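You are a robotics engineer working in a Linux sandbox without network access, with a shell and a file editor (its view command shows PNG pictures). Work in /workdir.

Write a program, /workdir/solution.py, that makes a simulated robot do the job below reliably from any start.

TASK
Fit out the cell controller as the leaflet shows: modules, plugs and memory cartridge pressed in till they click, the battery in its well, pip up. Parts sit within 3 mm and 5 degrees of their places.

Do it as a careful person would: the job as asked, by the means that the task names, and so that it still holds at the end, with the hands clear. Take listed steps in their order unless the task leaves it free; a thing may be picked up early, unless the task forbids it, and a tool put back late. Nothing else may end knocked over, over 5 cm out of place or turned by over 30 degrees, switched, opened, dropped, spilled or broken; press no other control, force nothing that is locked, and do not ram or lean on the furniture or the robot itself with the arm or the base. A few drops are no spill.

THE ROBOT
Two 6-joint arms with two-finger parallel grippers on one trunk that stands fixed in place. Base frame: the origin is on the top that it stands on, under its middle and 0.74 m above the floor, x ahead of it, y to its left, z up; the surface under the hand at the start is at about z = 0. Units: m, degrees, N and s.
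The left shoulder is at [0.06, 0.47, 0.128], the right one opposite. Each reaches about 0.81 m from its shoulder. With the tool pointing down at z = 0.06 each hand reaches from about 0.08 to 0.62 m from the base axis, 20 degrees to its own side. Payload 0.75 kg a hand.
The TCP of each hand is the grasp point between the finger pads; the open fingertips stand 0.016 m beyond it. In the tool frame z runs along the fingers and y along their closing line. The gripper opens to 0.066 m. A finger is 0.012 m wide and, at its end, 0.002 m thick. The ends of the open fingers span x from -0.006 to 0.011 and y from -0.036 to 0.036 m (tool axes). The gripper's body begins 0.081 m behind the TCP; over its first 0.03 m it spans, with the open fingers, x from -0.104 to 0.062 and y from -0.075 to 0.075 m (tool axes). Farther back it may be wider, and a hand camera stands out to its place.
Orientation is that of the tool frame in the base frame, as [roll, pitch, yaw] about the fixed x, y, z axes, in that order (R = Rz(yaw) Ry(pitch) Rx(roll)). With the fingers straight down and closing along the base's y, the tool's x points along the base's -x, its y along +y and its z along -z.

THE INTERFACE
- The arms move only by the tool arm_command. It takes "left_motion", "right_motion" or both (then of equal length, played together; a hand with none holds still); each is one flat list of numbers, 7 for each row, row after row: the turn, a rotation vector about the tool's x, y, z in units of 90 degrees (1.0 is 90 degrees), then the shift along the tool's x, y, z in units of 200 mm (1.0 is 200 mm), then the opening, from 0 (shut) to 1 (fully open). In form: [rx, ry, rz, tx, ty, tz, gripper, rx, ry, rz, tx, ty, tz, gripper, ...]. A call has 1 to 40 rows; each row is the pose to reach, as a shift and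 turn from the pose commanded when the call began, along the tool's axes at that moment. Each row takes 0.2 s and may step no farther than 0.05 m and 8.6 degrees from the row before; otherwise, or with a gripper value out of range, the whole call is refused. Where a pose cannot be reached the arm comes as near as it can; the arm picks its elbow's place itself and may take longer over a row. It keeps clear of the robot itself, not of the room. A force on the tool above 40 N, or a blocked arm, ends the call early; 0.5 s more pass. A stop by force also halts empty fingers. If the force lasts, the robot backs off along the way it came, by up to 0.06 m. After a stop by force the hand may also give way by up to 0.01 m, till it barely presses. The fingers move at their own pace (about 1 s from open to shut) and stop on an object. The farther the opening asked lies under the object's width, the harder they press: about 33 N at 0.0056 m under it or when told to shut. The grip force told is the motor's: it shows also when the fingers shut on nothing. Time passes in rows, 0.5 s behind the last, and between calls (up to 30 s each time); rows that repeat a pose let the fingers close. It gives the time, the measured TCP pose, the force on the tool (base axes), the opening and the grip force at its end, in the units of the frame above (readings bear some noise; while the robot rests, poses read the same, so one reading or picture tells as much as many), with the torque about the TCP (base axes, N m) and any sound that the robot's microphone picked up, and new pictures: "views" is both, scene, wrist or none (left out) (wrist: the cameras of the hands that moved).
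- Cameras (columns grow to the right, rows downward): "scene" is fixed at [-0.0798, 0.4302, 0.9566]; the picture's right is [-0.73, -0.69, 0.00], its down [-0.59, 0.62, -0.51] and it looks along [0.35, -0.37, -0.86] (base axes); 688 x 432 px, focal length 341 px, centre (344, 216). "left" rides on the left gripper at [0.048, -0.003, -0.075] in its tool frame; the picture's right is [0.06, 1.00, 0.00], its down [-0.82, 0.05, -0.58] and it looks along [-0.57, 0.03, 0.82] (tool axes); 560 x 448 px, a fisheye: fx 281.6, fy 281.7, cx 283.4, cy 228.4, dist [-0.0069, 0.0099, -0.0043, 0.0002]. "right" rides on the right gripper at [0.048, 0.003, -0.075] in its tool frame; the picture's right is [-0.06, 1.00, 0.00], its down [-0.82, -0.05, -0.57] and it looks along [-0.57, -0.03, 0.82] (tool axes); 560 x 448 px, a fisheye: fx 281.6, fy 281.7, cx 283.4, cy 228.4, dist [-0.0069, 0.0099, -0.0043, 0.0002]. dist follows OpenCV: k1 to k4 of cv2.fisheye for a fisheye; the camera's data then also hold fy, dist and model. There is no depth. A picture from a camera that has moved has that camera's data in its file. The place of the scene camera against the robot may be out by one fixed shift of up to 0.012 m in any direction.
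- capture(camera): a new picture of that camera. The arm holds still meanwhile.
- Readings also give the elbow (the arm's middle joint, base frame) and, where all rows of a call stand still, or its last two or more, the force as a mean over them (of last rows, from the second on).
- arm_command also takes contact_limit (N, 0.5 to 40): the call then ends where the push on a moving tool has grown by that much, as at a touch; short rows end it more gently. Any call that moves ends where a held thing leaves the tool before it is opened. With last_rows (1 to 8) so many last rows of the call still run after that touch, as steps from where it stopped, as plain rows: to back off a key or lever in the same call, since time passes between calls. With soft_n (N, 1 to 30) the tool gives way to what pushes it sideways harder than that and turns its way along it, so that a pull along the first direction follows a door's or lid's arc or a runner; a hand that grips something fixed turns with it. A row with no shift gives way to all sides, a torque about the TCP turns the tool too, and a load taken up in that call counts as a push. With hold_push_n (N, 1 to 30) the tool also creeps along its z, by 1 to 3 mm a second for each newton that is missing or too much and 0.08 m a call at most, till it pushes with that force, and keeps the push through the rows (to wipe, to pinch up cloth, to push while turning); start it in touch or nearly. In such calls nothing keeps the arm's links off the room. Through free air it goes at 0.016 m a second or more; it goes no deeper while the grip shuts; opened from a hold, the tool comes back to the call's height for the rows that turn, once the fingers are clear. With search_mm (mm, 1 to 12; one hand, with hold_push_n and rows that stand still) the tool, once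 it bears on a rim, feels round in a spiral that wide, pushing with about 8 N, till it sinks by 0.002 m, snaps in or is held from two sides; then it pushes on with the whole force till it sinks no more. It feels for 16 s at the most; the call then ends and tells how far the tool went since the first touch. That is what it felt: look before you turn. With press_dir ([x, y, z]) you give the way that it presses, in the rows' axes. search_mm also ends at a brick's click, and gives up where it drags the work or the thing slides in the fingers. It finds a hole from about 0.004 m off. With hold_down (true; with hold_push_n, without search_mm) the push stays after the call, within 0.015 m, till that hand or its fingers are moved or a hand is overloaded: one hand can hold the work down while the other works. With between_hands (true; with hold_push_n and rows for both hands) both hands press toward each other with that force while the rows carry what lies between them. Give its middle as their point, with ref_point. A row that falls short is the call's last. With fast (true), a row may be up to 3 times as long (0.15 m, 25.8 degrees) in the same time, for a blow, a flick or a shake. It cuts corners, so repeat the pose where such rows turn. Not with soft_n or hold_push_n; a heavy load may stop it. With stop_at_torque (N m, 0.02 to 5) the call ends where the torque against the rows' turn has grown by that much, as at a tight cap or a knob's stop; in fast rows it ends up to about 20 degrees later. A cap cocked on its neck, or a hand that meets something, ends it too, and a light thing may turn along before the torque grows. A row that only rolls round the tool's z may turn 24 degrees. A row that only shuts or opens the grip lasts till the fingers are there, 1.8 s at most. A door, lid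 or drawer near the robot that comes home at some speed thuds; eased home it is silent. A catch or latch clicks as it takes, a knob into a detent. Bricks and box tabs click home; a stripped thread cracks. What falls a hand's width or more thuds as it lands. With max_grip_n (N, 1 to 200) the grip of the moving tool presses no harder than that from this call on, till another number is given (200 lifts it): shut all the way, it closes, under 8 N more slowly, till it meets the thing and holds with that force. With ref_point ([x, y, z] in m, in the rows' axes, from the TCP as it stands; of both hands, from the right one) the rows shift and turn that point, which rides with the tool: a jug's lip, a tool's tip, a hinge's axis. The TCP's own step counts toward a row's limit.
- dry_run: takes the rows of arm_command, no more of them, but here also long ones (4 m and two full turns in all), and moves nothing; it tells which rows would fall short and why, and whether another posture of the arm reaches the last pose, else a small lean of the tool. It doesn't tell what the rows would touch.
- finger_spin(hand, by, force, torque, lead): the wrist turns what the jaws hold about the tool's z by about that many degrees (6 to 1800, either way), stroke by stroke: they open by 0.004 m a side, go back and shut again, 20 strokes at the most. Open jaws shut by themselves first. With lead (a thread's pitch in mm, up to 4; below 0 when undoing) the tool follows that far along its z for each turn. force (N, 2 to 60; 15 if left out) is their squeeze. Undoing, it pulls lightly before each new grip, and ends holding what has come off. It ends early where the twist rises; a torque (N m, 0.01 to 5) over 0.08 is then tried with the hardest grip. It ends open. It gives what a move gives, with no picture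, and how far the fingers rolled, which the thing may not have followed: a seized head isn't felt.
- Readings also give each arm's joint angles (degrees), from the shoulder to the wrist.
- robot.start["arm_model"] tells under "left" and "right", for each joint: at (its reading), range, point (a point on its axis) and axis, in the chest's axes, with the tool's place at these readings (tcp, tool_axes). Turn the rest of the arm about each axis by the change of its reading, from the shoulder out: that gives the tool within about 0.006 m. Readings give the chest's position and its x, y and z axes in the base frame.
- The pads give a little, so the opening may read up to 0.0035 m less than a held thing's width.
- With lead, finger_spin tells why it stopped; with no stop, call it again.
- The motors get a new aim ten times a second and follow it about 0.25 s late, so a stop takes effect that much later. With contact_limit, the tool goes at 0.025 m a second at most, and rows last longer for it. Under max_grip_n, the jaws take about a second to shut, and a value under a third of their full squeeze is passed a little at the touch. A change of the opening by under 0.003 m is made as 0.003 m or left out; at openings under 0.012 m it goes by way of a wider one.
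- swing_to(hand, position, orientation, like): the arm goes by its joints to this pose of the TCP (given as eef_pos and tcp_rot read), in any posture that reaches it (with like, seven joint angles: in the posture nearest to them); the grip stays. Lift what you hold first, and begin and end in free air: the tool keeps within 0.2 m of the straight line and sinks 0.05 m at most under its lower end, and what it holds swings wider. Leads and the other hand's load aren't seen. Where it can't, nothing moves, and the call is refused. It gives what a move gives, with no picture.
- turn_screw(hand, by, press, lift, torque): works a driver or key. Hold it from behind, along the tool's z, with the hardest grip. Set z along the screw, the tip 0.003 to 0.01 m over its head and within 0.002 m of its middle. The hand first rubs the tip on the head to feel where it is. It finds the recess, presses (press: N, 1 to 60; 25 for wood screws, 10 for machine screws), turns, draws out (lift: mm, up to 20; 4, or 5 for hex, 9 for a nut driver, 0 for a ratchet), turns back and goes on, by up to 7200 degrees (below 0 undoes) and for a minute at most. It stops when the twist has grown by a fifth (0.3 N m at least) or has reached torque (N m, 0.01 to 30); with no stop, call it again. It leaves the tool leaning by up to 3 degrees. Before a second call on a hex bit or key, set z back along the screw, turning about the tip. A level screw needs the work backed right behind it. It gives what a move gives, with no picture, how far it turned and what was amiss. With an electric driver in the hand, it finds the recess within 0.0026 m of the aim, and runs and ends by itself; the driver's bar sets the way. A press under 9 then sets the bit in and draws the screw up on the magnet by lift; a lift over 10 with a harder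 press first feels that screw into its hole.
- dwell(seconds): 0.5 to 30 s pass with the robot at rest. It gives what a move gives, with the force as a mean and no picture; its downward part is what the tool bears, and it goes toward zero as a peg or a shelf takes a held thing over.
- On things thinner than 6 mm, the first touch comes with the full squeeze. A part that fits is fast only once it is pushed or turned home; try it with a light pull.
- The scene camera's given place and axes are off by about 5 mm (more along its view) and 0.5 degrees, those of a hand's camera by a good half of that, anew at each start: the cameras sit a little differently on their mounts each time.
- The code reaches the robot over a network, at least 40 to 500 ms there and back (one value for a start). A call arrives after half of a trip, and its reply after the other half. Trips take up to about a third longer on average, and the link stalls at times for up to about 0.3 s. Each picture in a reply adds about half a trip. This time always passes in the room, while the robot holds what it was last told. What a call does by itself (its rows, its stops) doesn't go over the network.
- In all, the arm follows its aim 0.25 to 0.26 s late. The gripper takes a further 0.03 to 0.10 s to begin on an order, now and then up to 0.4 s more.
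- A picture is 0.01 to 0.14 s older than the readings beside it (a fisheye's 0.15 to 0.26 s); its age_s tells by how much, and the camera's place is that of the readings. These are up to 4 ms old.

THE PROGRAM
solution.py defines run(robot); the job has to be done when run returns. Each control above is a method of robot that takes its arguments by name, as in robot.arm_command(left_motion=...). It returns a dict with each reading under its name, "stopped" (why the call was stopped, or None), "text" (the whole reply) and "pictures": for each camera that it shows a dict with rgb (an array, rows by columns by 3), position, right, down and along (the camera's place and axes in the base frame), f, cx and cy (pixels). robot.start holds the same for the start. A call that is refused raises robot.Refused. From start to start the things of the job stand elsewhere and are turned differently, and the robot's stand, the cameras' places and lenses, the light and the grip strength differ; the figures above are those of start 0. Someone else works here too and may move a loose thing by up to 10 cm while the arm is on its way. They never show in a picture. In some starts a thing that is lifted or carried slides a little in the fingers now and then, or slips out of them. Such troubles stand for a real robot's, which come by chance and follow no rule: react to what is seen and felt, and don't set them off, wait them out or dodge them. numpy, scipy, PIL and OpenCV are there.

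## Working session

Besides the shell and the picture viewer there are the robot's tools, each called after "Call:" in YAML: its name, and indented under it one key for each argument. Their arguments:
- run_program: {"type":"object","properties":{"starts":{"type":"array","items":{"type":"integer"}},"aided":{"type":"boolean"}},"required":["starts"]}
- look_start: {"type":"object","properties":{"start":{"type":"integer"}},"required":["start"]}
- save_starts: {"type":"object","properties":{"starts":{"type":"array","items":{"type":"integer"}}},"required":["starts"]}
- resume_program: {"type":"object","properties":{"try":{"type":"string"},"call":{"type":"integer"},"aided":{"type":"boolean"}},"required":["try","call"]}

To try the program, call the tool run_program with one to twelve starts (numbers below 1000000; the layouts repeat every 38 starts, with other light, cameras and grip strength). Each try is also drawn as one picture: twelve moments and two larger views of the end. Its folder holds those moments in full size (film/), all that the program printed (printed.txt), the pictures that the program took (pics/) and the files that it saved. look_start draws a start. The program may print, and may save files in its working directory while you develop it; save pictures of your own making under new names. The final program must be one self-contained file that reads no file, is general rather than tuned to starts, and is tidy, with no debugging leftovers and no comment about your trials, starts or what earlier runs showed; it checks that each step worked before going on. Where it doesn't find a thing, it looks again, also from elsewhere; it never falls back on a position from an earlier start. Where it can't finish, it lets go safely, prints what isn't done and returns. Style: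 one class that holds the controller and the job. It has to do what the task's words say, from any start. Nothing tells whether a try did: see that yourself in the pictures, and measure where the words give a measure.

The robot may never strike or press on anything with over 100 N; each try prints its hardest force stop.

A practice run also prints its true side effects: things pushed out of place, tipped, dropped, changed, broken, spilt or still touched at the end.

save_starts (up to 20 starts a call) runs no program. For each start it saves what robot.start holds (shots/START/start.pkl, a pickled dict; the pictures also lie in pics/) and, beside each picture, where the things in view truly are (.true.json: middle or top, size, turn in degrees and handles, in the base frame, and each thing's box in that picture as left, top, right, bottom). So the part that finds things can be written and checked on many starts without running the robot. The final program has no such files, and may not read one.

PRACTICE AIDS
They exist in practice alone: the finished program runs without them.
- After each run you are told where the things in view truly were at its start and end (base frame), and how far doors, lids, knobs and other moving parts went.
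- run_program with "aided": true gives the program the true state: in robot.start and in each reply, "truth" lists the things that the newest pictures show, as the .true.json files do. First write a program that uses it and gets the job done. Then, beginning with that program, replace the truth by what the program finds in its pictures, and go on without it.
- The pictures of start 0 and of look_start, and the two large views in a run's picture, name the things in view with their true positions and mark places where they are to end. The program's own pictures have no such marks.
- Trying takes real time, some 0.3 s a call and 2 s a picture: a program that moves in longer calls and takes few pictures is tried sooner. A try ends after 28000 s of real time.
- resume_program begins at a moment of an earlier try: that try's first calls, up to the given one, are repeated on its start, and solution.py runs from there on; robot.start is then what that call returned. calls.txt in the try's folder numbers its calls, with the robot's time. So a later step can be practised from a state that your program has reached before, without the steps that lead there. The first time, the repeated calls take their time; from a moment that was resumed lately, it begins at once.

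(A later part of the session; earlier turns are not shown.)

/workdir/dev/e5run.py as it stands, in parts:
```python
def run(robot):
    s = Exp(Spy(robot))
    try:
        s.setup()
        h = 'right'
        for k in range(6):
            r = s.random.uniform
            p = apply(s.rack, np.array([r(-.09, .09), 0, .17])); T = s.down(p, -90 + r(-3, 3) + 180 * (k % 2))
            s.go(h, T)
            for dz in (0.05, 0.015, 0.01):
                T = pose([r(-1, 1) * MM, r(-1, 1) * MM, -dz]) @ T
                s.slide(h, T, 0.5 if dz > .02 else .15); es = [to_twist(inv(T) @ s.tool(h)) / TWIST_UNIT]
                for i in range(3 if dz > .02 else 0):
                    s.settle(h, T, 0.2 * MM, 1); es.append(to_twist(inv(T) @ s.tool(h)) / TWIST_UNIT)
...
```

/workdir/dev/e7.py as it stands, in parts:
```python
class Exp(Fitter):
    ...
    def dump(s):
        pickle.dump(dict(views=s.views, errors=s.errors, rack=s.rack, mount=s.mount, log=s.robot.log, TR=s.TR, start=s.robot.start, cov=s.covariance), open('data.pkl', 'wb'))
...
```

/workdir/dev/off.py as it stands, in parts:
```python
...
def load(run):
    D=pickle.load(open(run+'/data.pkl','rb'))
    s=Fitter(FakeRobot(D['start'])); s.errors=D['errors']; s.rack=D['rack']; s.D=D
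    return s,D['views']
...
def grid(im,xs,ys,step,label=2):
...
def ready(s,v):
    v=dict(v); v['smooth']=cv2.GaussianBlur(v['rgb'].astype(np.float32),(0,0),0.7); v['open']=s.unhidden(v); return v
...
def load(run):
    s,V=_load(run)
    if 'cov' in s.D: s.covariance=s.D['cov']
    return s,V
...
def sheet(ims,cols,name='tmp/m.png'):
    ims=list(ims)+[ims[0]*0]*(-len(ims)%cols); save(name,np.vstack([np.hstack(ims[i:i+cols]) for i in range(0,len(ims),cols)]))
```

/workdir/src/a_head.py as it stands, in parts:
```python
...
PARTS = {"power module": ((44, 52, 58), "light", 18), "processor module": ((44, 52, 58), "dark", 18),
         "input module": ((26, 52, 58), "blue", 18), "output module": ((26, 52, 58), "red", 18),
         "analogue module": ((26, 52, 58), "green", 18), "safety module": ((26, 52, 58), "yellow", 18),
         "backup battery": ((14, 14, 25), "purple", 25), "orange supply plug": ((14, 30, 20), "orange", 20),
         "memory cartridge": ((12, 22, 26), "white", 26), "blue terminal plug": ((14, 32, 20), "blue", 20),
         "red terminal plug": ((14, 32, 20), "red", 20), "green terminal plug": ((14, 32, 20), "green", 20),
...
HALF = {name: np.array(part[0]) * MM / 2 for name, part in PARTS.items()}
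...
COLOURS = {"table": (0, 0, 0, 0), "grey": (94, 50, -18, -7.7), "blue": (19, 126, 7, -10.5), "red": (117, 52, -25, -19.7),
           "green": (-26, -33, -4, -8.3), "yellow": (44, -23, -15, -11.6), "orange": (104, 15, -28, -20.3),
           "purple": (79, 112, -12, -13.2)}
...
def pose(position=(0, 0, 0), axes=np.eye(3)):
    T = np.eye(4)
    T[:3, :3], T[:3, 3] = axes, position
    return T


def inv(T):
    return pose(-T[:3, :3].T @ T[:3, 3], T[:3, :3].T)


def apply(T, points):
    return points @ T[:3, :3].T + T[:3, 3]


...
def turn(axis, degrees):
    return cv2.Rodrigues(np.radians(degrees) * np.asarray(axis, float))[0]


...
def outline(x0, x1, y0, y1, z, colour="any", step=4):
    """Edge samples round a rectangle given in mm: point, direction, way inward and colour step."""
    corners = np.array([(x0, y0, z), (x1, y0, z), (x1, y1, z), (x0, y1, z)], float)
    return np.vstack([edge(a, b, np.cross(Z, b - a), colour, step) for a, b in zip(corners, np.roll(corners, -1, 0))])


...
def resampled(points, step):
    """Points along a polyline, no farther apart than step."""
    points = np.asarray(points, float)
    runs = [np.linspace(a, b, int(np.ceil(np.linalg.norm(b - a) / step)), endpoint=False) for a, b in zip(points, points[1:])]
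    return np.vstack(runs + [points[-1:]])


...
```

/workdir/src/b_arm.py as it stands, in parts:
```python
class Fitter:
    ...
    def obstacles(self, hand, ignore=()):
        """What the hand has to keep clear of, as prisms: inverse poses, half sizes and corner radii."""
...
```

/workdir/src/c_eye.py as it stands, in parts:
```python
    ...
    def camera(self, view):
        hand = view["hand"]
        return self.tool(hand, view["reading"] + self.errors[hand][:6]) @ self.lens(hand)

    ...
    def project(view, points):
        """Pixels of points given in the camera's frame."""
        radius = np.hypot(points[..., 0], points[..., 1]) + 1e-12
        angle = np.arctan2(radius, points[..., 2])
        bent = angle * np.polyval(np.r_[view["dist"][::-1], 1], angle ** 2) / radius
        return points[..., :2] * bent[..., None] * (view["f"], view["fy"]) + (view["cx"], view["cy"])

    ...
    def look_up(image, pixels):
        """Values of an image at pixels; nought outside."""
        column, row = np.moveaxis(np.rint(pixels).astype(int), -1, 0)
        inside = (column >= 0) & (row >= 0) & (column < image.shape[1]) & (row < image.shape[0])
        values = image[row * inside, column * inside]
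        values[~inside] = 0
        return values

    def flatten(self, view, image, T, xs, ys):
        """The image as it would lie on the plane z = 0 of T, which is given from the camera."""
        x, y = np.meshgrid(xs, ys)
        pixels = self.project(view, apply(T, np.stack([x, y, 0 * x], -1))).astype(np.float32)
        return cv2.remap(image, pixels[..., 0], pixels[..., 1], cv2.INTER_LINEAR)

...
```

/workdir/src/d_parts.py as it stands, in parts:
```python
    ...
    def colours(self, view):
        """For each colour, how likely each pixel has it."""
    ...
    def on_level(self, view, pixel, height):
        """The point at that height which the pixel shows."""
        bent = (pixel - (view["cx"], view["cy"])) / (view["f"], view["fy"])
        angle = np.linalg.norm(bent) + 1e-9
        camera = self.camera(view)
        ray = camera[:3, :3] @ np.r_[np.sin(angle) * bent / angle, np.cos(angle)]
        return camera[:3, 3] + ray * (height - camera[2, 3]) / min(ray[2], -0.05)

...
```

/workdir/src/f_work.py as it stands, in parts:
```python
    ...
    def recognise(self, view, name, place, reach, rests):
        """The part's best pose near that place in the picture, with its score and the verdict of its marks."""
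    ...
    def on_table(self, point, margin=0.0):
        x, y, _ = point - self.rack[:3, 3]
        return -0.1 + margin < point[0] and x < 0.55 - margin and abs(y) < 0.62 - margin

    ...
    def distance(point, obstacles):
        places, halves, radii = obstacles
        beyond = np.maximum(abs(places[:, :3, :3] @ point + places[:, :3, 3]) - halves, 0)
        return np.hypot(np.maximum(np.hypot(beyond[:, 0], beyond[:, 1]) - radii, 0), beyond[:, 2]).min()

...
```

View /workdir/tmp/m.png

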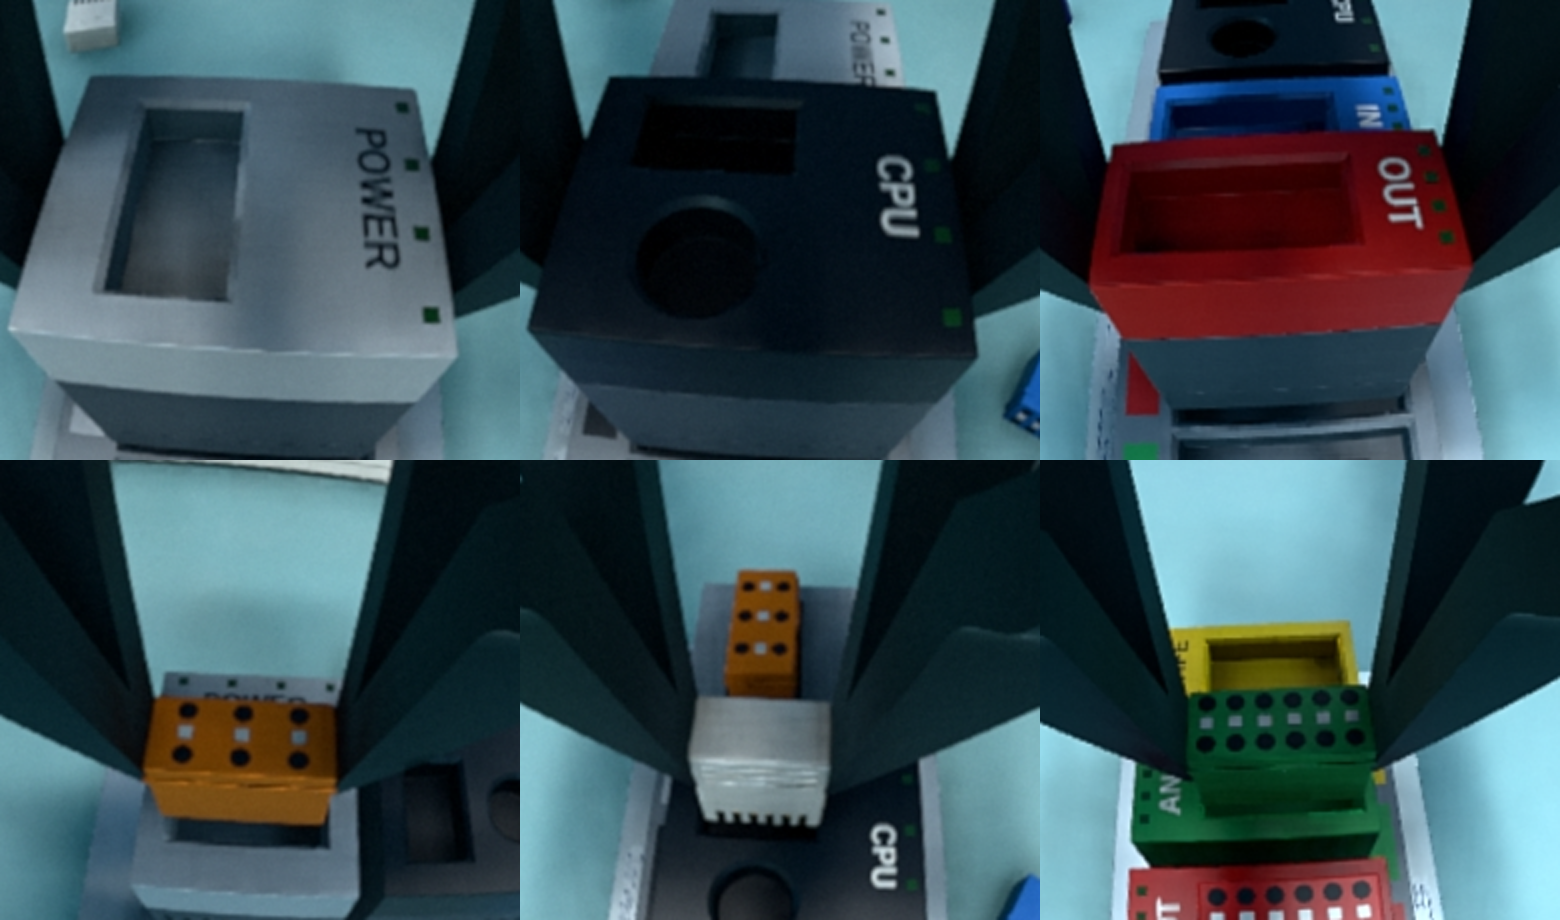

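```bash
cd /workdir && cat > dev/r2.py <<'EOF'
exec(open('dev/off.py').read())
s,V=load('runs/009_start0')
print([(v['tag'],v['hand'][0]) for v in V]); print(V[0].keys()); print(s.D.keys())
print({k:(v if k!='rgb' else v.shape) for k,v in s.D['start']['pictures']['scene'].items()})
ims=[]
for i in range(0,38,2):
    S=pickle.load(open('shots/%d/start.pkl'%i,'rb')); p=S['pictures']['scene']
    if i<12: print(i,np.round(p['position'],2),np.round(p['along'],2),p['f'],p.get('dist'),p['rgb'].shape)
    ims.append(cv2.resize(p['rgb'],(344,216),interpolation=cv2.INTER_AREA))
sheet(ims[:16],4)
EOF
python3 dev/r2.py
```

```text
[('first', 'l'), ('cal', 'l'), ('cal', 'l'), ('cal', 'l'), ('cal', 'l'), ('cal', 'l'), ('cal', 'l'), ('cal', 'l'), ('cal', 'r'), ('cal', 'r'), ('cal', 'r'), ('cal', 'r'), ('cal', 'r'), ('cal', 'r'), ('cal', 'r'), ('survey', 'r'), ('survey', 'r'), ('survey', 'r'), ('survey', 'r'), ('green terminal plug', 'r'), ('green terminal plug', 'r'), ('red terminal plug', 'r'), ('red terminal plug', 'r'), ('blue terminal plug', 'r'), ('blue terminal plug', 'r'), ('yellow terminal plug', 'r'), ('yellow terminal plug', 'r'), ('safety module', 'r'), ('analogue module', 'r'), ('output module', 'r'), ('survey', 'l'), ('survey', 'l'), ('survey', 'l'), ('survey', 'l'), ('processor module', 'l'), ('memory cartridge', 'l'), ('memory cartridge', 'l'), ('orange supply plug', 'l'), ('orange supply plug', 'l'), ('input module', 'l'), ('power module', 'l'), ('backup battery', 'l')]
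dict_keys(['position', 'right', 'down', 'along', 'f', 'cx', 'cy', 'fy', 'dist', 'model', 'age_s', 'rgb', 'hand', 'reading', 'width', 'tag', 'n', 'truth', 'held', 'where'])
dict_keys(['views', 'errors', 'rack', 'mount', 'log', 'TR', 'start', 'cov'])
{'position': array([-0.08 ,  0.43 ,  0.957]), 'right': array([-0.726, -0.688,  0.   ]), 'down': array([-0.592,  0.625, -0.51 ]), 'along': array([ 0.351, -0.37 , -0.86 ]), 'f': 341.0, 'cx': 344.0, 'cy': 216.0, 'age_s': 0.028, 'rgb': (432, 688, 3)}
0 [-0.08  0.43  0.96] [ 0.35 -0.37 -0.86] 341.0 None (432, 688, 3)
2 [-0.3   0.35  0.78] [ 0.56 -0.43 -0.71] 486.7 None (432, 688, 3)
4 [-0.07  0.14  1.  ] [ 0.33 -0.04 -0.94] 506.8 None (432, 688, 3)
6 [-0.27 -0.4   0.81] [ 0.46  0.5  -0.74] 469.0 None (432, 688, 3)
8 [-0.29 -0.65  0.68] [ 0.51  0.64 -0.58] 593.5 None (432, 688, 3)
10 [-0.17  0.49  0.93] [ 0.39 -0.47 -0.79] 474.5 None (432, 688, 3)
```

View /workdir/tmp/m.png

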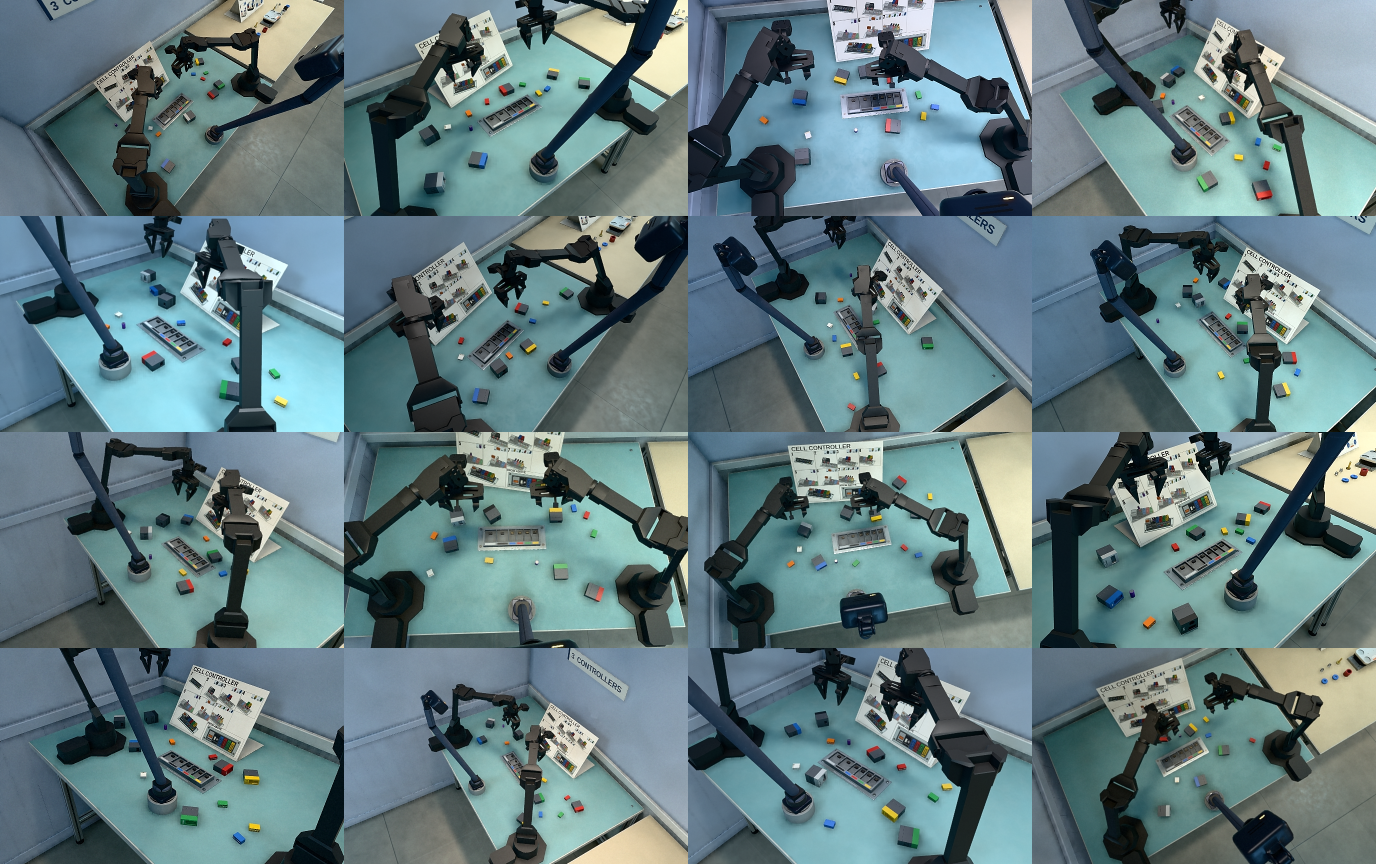

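```bash
cd /workdir && cat > dev/r3.py <<'EOF'
exec(open('dev/off.py').read())
ims=[]
for r in sorted(glob.glob('runs/009_*')):
    s,V=load(r); v=[v for v in V if v['tag']=='first'][-1]
    lf=s.D['TR']['leaflet']; L=pose(np.array(lf['centre'])*(1,1,0),turn(Z,lf['yaw']))
    im=v['rgb'].copy()
    P=resampled(np.array([(-.21,-.0965,0),(.21,-.0965,0),(.21,0,.265),(-.21,0,.265),(-.21,-.0965,0)]),0.015)
    for u in s.project(v,apply(inv(s.camera(v))@L,P)): cv2.circle(im,np.int32(u),2,(255,0,255),-1)
    ims.append(cv2.resize(np.ascontiguousarray(im[::-1,::-1]),None,fx=.55,fy=.55,interpolation=cv2.INTER_AREA))
sheet(ims,5)
EOF
python3 dev/r3.py
```

```text
(no output)
```

View /workdir/tmp/m.png

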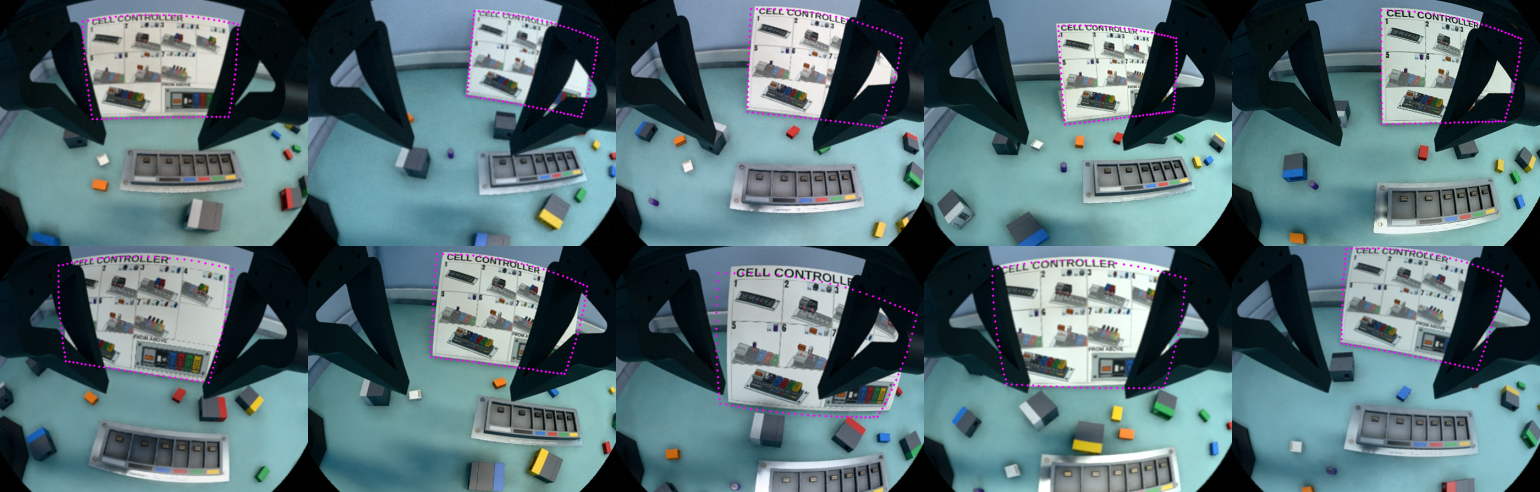

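```bash
cd /workdir && cat > dev/r4.py <<'EOF'
exec(open('dev/off.py').read())
def find_leaflet(self, views):
    face = pose((0, -0.0965, 0), turn(X, 70))
    rim = outline(-210, 210, 0, 282, 0, step=20)
    probes = apply(face, rim[:, :3] + np.array([0.004, 0.012, 0.03, -0.004, -0.012, -0.03])[:, None, None] * rim[:, 6:9])
    mean, deviation = np.array([self.rack[0, 3] + 0.3, self.rack[1, 3], -90]), np.array([0.08, 0.12, 12])
    for _ in range(7):
        tries = mean + deviation * self.random.normal(size=(600, 3))
        points = np.array([apply(pose((x, y, 0), turn(Z, yaw)), probes) for x, y, yaw in tries])
        scores = 0
        for view in views:
            self.colours(view)
            white = np.clip((view["tint"][..., 0] + view["tint"][..., 2]) / 0.3, 0, 1) * np.clip(view["tint"][..., 0] / 0.12, 0, 1)
            pixels = self.project(view, apply(inv(self.camera(view)), points))
            white, shown = self.look_up(white, pixels), self.look_up(view["open"], pixels)
            scores = scores + ((white[:, :3] - white[:, 3:]) * shown[:, :3] * shown[:, 3:]).mean(1)
        best = np.argsort(-scores.sum(1))[:30]
        mean, deviation = tries[best].mean(0), 1.5 * tries[best].std(0)
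    sides = [scores[best[0], rim[:, 6:8] @ d > 0.9].mean() for d in ((0, 1), (1, 0), (-1, 0), (0,-1))]
    return mean, np.array(sides), deviation
for r in sorted(glob.glob('runs/009_*')):
    s,V=load(r); vs=[ready(s,v) for v in V if v['tag']=='first']
    lf=s.D['start']['truth']; lf=[t for t in lf if t['name']=='leaflet'][0]
    t=time.time(); m,sides,dv=find_leaflet(s,vs)
    print(r[-7:],len(vs),(m[:2]-lf['centre'][:2])*1000,'%.1f'%(m[2]-lf['yaw']),sides,dv,'%.1fs'%(time.time()-t),np.array(lf['centre'][:2])-s.rack[:2,3], s.rack[:2,3])
EOF
python3 dev/r4.py
```

```text
_start0 1 [161.663 -12.38 ] 3.5 [ 0.484 -0.02   0.     0.116] [0.156 0.096 7.378] 0.4s [0.259 0.059] [0.297 0.032]
start11 1 [31.829 -1.89 ] -2.7 [ 0.365  0.888  0.    -0.032] [0.093 0.008 7.167] 0.4s [ 0.317 -0.063] [ 0.294 -0.068]Traceback (most recent call last):
  File "/workdir/dev/r4.py", line 23, in <module>
    lf=s.D['start']['truth']; lf=[t for t in lf if t['name']=='leaflet'][0]
                                 ~~~~~~~~~~~~~~~~~~~~~~~~~~~~~~~~~~~~~~~^^^
IndexError: list index out of range
```

```bash
cd /workdir && cat > dev/r5.py <<'EOF'
exec(open('dev/off.py').read())
ims=[]
for r in sorted(glob.glob('runs/009_*'))[:5]:
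    s,V=load(r); v=ready(s,[v for v in V if v['tag']=='first'][-1]); s.colours(v)
    lf=s.D['TR']['leaflet']; L=pose(np.array(lf['centre'])*(1,1,0),turn(Z,lf['yaw']))
    t=v['tint']
    white = np.clip((t[..., 0] + t[..., 2]) / 0.3, 0, 1) * np.clip(t[..., 0] / 0.12, 0, 1)
    face = L@pose((0, -0.0965, 0), turn(X, 70))
    def at(p): return s.look_up(t,s.project(v,apply(inv(s.camera(v))@face,np.array(p)))).round(2)
    print(r[-7:],s.table_colour['left'],at([(-.2,.01,0),(0,.005,0),(-.2,.2,0),(0,-.02,0),(-.23,.2,0)]).tolist())
    ims.append(cv2.resize(np.ascontiguousarray((white*v['open']*255)[::-1,::-1,None]*np.ones(3)),None,fx=.55,fy=.55,interpolation=cv2.INTER_AREA))
sheet(ims,5)
EOF
python3 dev/r5.py
```

```text
_start0 [115.546 154.879 154.771] [[0.05000000074505806, 0.009999999776482582, -0.8100000023841858], [0.15000000596046448, -0.029999999329447746, 0.029999999329447746], [0.15000000596046448, 0.019999999552965164, -0.0], [0.009999999776482582, -0.019999999552965164, 0.019999999552965164], [0.05999999865889549, 0.029999999329447746, -0.8299999833106995]]
start11 [107.194 157.487 169.472] [[0.18000000715255737, -0.03999999910593033, 0.14000000059604645], [0.019999999552965164, 0.019999999552965164, -0.8500000238418579], [0.1899999976158142, -0.03999999910593033, 0.20000000298023224], [0.019999999552965164, 0.029999999329447746, -0.8500000238418579], [0.10000000149011612, 0.05999999865889549, -0.11999999731779099]]
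start17 [128.887 171.156 180.388] [[0.18000000715255737, -0.03999999910593033, 0.17000000178813934], [0.019999999552965164, 0.009999999776482582, -0.8700000047683716], [0.1899999976158142, -0.03999999910593033, 0.1599999964237213], [-0.029999999329447746, 0.019999999552965164, -0.8899999856948853], [0.09000000357627869, 0.07000000029802322, -0.15000000596046448]]
_start2 [122.747 171.397 172.849] [[0.18000000715255737, -0.03999999910593033, 0.1599999964237213], [0.07999999821186066, -0.03999999910593033, -0.10000000149011612], [0.18000000715255737, -0.03999999910593033, 0.1899999976158142], [0.019999999552965164, -0.019999999552965164, -0.10999999940395355], [0.07999999821186066, 0.09000000357627869, -0.1899999976158142]]
start22 [103.248 151.221 152.378] [[0.18000000715255737, -0.03999999910593033, 0.20000000298023224], [0.18000000715255737, 0.009999999776482582, -1.0], [0.18000000715255737, -0.03999999910593033, 0.1899999976158142], [0.03999999910593033, 0.03999999910593033, -0.8500000238418579], [0.09000000357627869, 0.07999999821186066, -0.1899999976158142]]
```

```bash
cd /workdir && python3 - <<'EOF'
s=open('dev/r4.py').read()
s=s.replace('white = np.clip((view["tint"][..., 0] + view["tint"][..., 2]) / 0.3, 0, 1) * np.clip(view["tint"][..., 0] / 0.12, 0, 1)','white = np.clip((view["tint"] @ (1, -1, 0) - 0.05) / 0.07, 0, 1) * (view["tint"][..., 2] > -0.35)')
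s=s.replace("lf=s.D['start']['truth']; lf=[t for t in lf if t['name']=='leaflet'][0]","lf=s.D['TR']['leaflet']")
s=s.replace("1.5 * tries[best].std(0)","1.2 * tries[best].std(0)").replace("[:30]","[:15]").replace("range(7)","range(6)").replace("size=(600, 3)","size=(1000, 3)")
open('dev/r4.py','w').write(s)
EOF
python3 dev/r4.py
```

```text
_start0 1 [-0.812 18.738] -0.1 [0.644 0.    0.    0.217] [0.001 0.011 0.399] 0.7s [0.259 0.059] [0.297 0.032]
start11 1 [-4.378  2.419] -3.3 [0.448 0.855 0.    0.046] [0.001 0.    0.35 ] 0.5s [ 0.317 -0.063] [ 0.294 -0.068]
start17 1 [-13.626  -0.524] -8.2 [0.397 0.905 0.    0.013] [0.002 0.    0.704] 0.6s [ 0.291 -0.079] [0.244 0.033]
_start2 1 [144.525  26.958] 2.6 [0.267 0.813 0.    0.947] [0.    0.    0.331] 0.6s [0.319 0.004] [ 0.298 -0.068]
start22 1 [0.876 2.857] 1.0 [0.333 0.933 0.    0.033] [0.001 0.    0.262] 0.6s [ 0.322 -0.065] [ 0.192 -0.022]
start24 1 [ -4.946 -81.827] -1.2 [0.533 0.    0.    0.05 ] [0.003 0.052 0.88 ] 0.7s [0.294 0.103] [0.19  0.078]
_start3 1 [-2.538 -9.487] -3.0 [0.521 0.91  0.    0.067] [0.001 0.001 0.406] 0.6s [0.261 0.082] [ 0.293 -0.072]
start35 1 [163.906  30.743] 30.6 [0.2   0.398 0.    0.661] [0.004 0.005 1.649] 0.6s [0.035 0.126] [ 0.373 -0.136]Traceback (most recent call last):
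  File "/workdir/dev/r4.py", line 24, in <module>
    t=time.time(); m,sides,dv=find_leaflet(s,vs)
                              ~~~~~~~~~~~~^^^^^^
  File "/workdir/dev/r4.py", line 6, in find_leaflet
    mean, deviation = np.array([self.rack[0, 3] + 0.3, self.rack[1, 3], -90]), np.array([0.08, 0.12, 12])
                                ~~~~~~~~~^^^^^^
TypeError: 'NoneType' object is not subscriptable
```

```bash
cd /workdir && cat > dev/r6.py <<'EOF'
exec(open('dev/off.py').read())
ims=[]
for r in ['runs/009_start2','runs/009_start3','runs/009_start11']:
    s,V=load(r); v=ready(s,[v for v in V if v['tag']=='first'][-1]); s.colours(v)
    lf=s.D['TR']['leaflet']; L=pose(np.array(lf['centre'])*(1,1,0),turn(Z,lf['yaw']))
    face = L@pose((0, -0.0965, 0), turn(X, 63))
    xs=np.arange(-.25,.25,.001); ys=np.arange(.34,-.04,-.001)
    ims.append(grid(s.flatten(v,v['rgb'],inv(s.camera(v))@face,xs,ys),xs,ys,0.05,1))
sheet(ims,3)
EOF
python3 dev/r6.py
```

```text
(no output)
```

View /workdir/tmp/m.png

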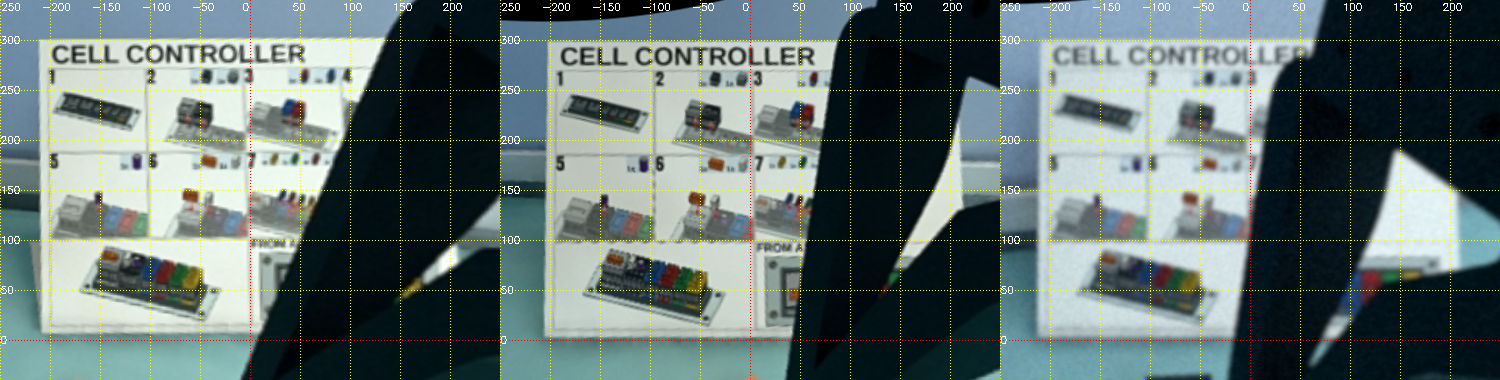

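```bash
cd /workdir && python3 - <<'EOF'
s=open('dev/r4.py').read()
s=s.replace("turn(X, 70)","turn(X, 63)").replace("-210, 210, 0, 282","-210, 210, 4, 300")
s=s.replace("    lf=s.D['TR']","    if s.rack is None or '35' in r: continue\n    lf=s.D['TR']")
open('dev/r4.py','w').write(s)
EOF
python3 dev/r4.py
```

```text
_start0 1 [-5.006 10.829] 0.3 [0.628 0.    0.    0.483] [0.    0.    0.027] 0.7s [0.259 0.059] [0.297 0.032]
start11 1 [-9.027  6.389] -2.2 [0.45  0.852 0.    0.048] [0.    0.    0.105] 1.0s [ 0.317 -0.063] [ 0.294 -0.068]
start17 1 [-8.132  0.37 ] -1.4 [0.433 0.905 0.    0.035] [0.    0.    0.212] 0.7s [ 0.291 -0.079] [0.244 0.033]
_start2 1 [2.652 2.205] 0.3 [0.466 0.86  0.    0.726] [0.    0.    0.136] 0.8s [0.319 0.004] [ 0.298 -0.068]
start22 1 [-4.7    1.893] 0.7 [0.333 0.861 0.    0.067] [0.001 0.    0.191] 0.7s [ 0.322 -0.065] [ 0.192 -0.022]
start24 1 [-11.033 -63.608] -1.0 [0.533 0.    0.    0.082] [0.001 0.028 0.28 ] 0.7s [0.294 0.103] [0.19  0.078]
_start3 1 [-5.322 -4.536] -0.4 [0.528 0.987 0.    0.133] [0.    0.    0.142] 0.6s [0.261 0.082] [ 0.293 -0.072]
_start8 1 [-6.626 -0.95 ] -0.0 [0.667 0.801 0.    0.017] [0.    0.    0.093] 0.7s [0.31  0.005] [0.246 0.03 ]
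```

```bash
cd /workdir && cat > dev/r7.py <<'EOF'
exec(open('dev/off.py').read())
def blobs(self, view, tone, obstacles):
    eye = self.camera(view)[:3, 3]
    _, _, stats, centres = cv2.connectedComponentsWithStats(cv2.morphologyEx(np.uint8(self.colours(view)[tone] > 0.5), cv2.MORPH_OPEN, np.ones((3, 3))))
    for area, centre in zip(stats[1:, 4], centres[1:]):
        place = self.on_level(view, centre, 0.015)
        far = np.linalg.norm(place - eye)
        size = np.sqrt(area) * far / view["f"]
        if far < 0.5 and 0.008 < size < 0.12 and self.on_table(place):
            if min(self.distance(p, obstacles) for p in np.linspace(place, eye, 25)[:-3]) > 0.003:
                yield place, size, far
rows=[]
for r in sorted(glob.glob('runs/009_*')):
    s,V=load(r)
    if s.rack is None or '35' in r: continue
    TR=s.D['TR']; lf=TR['leaflet']; s.leaflet=pose(np.array(lf['centre'])*(1,1,0),turn(Z,lf['yaw']))
    t=time.time()
    for i,v in enumerate(V):
        if v['tag'] not in ('first','cal','survey'): continue
        v=ready(s,v); s.where={}
        ob=s.obstacles(v['hand'])
        for tone in list(COLOURS)[1:]:
            for place,size,far in blobs(s,v,tone,ob):
                near=min((n for n in PARTS if n in TR),key=lambda n:np.linalg.norm(np.array(TR[n]['centre'])[:2]-place[:2]))
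                d=np.linalg.norm(np.array(TR[near]['centre'])[:2]-place[:2])
                for n in PARTS:
                    if (PARTS[n][1] if PARTS[n][1] in COLOURS else 'grey')!=tone: continue
                    ref=np.cbrt(np.prod(2*HALF[n]))
                    if not 0.4<size/ref<2.2: continue
                    if tone=='grey' and d<0.04 and PARTS[near][1] in COLOURS and 'module' in near: continue
                    f=s.recognise(v,n,place,0.6*ref if 'module' in n and tone!='grey' else 0.3*ref+0.003,['upright' if 'battery' in n else 'side'])
                    if f and n in TR:
                        e=np.linalg.norm(f[0][:2,3]-TR[n]['centre'][:2])
                        rows.append((r[9:],i,v['tag'],n,near if d<0.05 else None,e,far,size/ref,*f[1:]))
    print(r,time.time()-t,flush=True)
pickle.dump(rows,open('tmp/rows.pkl','wb'))
EOF
python3 dev/r7.py; cat > dev/r8.py <<'EOF'
import pickle,numpy as np
np.set_printoptions(precision=2,suppress=True,linewidth=200)
R=pickle.load(open('tmp/rows.pkl','rb'))
for n in dict.fromkeys(r[3] for r in R):
    t=np.array([r[5:] for r in R if r[3]==n and r[5]<0.012]); f=[r for r in R if r[3]==n and r[5]>=0.012]
    print('%-20s'%n,len(t),'err',np.percentile(t[:,0]*1000,[50,95]),'size',np.percentile(t[:,2],[3,97]),'score',np.percentile(t[:,3],[5,25,50]),'edges',np.percentile(t[:,4],[5,25,50]),'verd',np.percentile(t[:,5],[5,25,50]),'false',len(f))
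    for r in sorted(f,key=lambda r:-r[8]*r[9]*(r[10]>-1))[:3]: print('      ',r[:3],r[4],np.array(r[5:]))
EOF
python3 dev/r8.py
```

```text
runs/009_start0 17.993234872817993
runs/009_start11 18.835599184036255
runs/009_start17 11.513538360595703
runs/009_start2 11.526732683181763
runs/009_start22 14.36037278175354
runs/009_start24 4.050001382827759
runs/009_start3 10.763126373291016
runs/009_start8 14.03798770904541
power module         44 err [3.81 7.59] size [0.85 1.41] score [0.54 0.66 0.8 ] edges [0.47 0.67 0.74] verd [ 0.    4.96 16.22] false 54
       ('start22', 9, 'cal') processor module [ 0.39  0.42  1.42  0.85  0.77 -0.01]
       ('start22', 2, 'cal') processor module [ 0.38  0.28  1.34  0.81  0.78 -0.42]
       ('start11', 12, 'cal') processor module [0.23 0.32 1.29 0.88 0.7  3.05]
processor module     46 err [2.83 6.14] size [0.83 1.44] score [0.55 0.68 0.8 ] edges [0.52 0.6  0.72] verd [0.   4.05 7.59] false 52
       ('start17', 28, 'survey') power module [0.11 0.35 1.3  0.8  0.78 0.11]
       ('start22', 31, 'survey') power module [0.38 0.33 1.19 0.83 0.74 1.88]
       ('start3', 31, 'survey') power module [ 0.42  0.32  1.26  0.84  0.69 -0.02]
memory cartridge     56 err [3.29 6.14] size [0.89 1.44] score [0.55 0.73 0.78] edges [0.6  0.69 0.74] verd [-0.38 -0.05  0.24] false 36
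       ('start22', 9, 'cal') None [0.09 0.29 1.37 0.86 0.88 1.09]
       ('start22', 8, 'cal') None [0.09 0.34 1.37 0.82 0.87 1.01]
       ('start22', 4, 'cal') None [0.09 0.25 1.3  0.84 0.85 1.67]
blue terminal plug   76 err [3.37 6.08] size [0.9  1.39] score [0.53 0.72 0.78] edges [0.54 0.61 0.7 ] verd [0.   0.31 0.88] false 31
       ('start2', 0, 'first') input module [0.48 0.29 1.49 0.56 0.87 0.38]
       ('start22', 30, 'survey') input module [0.54 0.35 1.65 0.61 0.78 0.2 ]
       ('start17', 31, 'survey') input module [ 0.95  0.32  1.65  0.61  0.77 -0.  ]
orange supply plug   56 err [3.57 6.3 ] size [0.9  1.35] score [0.51 0.66 0.7 ] edges [0.44 0.53 0.63] verd [0.   0.26 0.6 ] false 0
red terminal plug    78 err [3.66 6.82] size [0.96 1.31] score [0.6  0.65 0.69] edges [0.5  0.55 0.66] verd [-0.    0.16  0.61] false 34
       ('start22', 18, 'survey') output module [0.48 0.35 1.59 0.52 0.78 0.09]
       ('start0', 15, 'survey') output module [0.16 0.34 1.76 0.46 0.77 0.02]
       ('start11', 10, 'cal') output module [0.16 0.27 1.64 0.55 0.63 0.09]
output module        50 err [3.28 7.12] size [0.57 0.97] score [0.48 0.58 0.65] edges [0.53 0.63 0.71] verd [ 7.23  9.8  11.36] false 0
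green terminal plug  68 err [3.62 7.09] size [0.84 1.37] score [0.54 0.79 0.82] edges [0.53 0.62 0.68] verd [nan nan nan] false 43
       ('start22', 31, 'survey') analogue module [0.19 0.47 1.65 0.66 0.64 0.09]
       ('start22', 18, 'survey') analogue module [0.18 0.49 1.63 0.65 0.64 0.  ]
       ('start2', 17, 'survey') analogue module [0.29 0.43 1.44 0.59 0.7  1.34]
analogue module      44 err [4.01 6.74] size [0.52 0.97] score [0.48 0.59 0.69] edges [0.6  0.63 0.73] verd [3.73 4.91 5.98] false 0
safety module        61 err [2.92 6.74] size [0.59 0.95] score [0.51 0.62 0.71] edges [0.49 0.62 0.67] verd [ 6.93 10.02 11.97] false 0
yellow terminal plug 66 err [3.77 6.3 ] size [0.96 1.41] score [0.6  0.79 0.84] edges [0.49 0.57 0.68] verd [0.   0.22 0.71] false 58
       ('start8', 16, 'survey') safety module [ 0.17  0.31  1.2   0.59  0.84 -0.  ]
       ('start11', 11, 'cal') safety module [0.29 0.21 1.63 0.62 0.77 0.  ]
       ('start3', 8, 'cal') safety module [0.42 0.31 1.7  0.59 0.76 0.09]
input module         31 err [2.27 4.62] size [0.61 0.91] score [0.55 0.64 0.7 ] edges [0.58 0.64 0.7 ] verd [5.1  6.88 9.26] false 0
backup battery       39 err [3.53 5.69] size [0.62 1.1 ] score [0.57 0.67 0.72] edges [0.46 0.55 0.59] verd [1. 1. 1.] false 0<string>:733: RuntimeWarning: divide by zero encountered in log
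<string>:733: RuntimeWarning: invalid value encountered in scalar multiply
```

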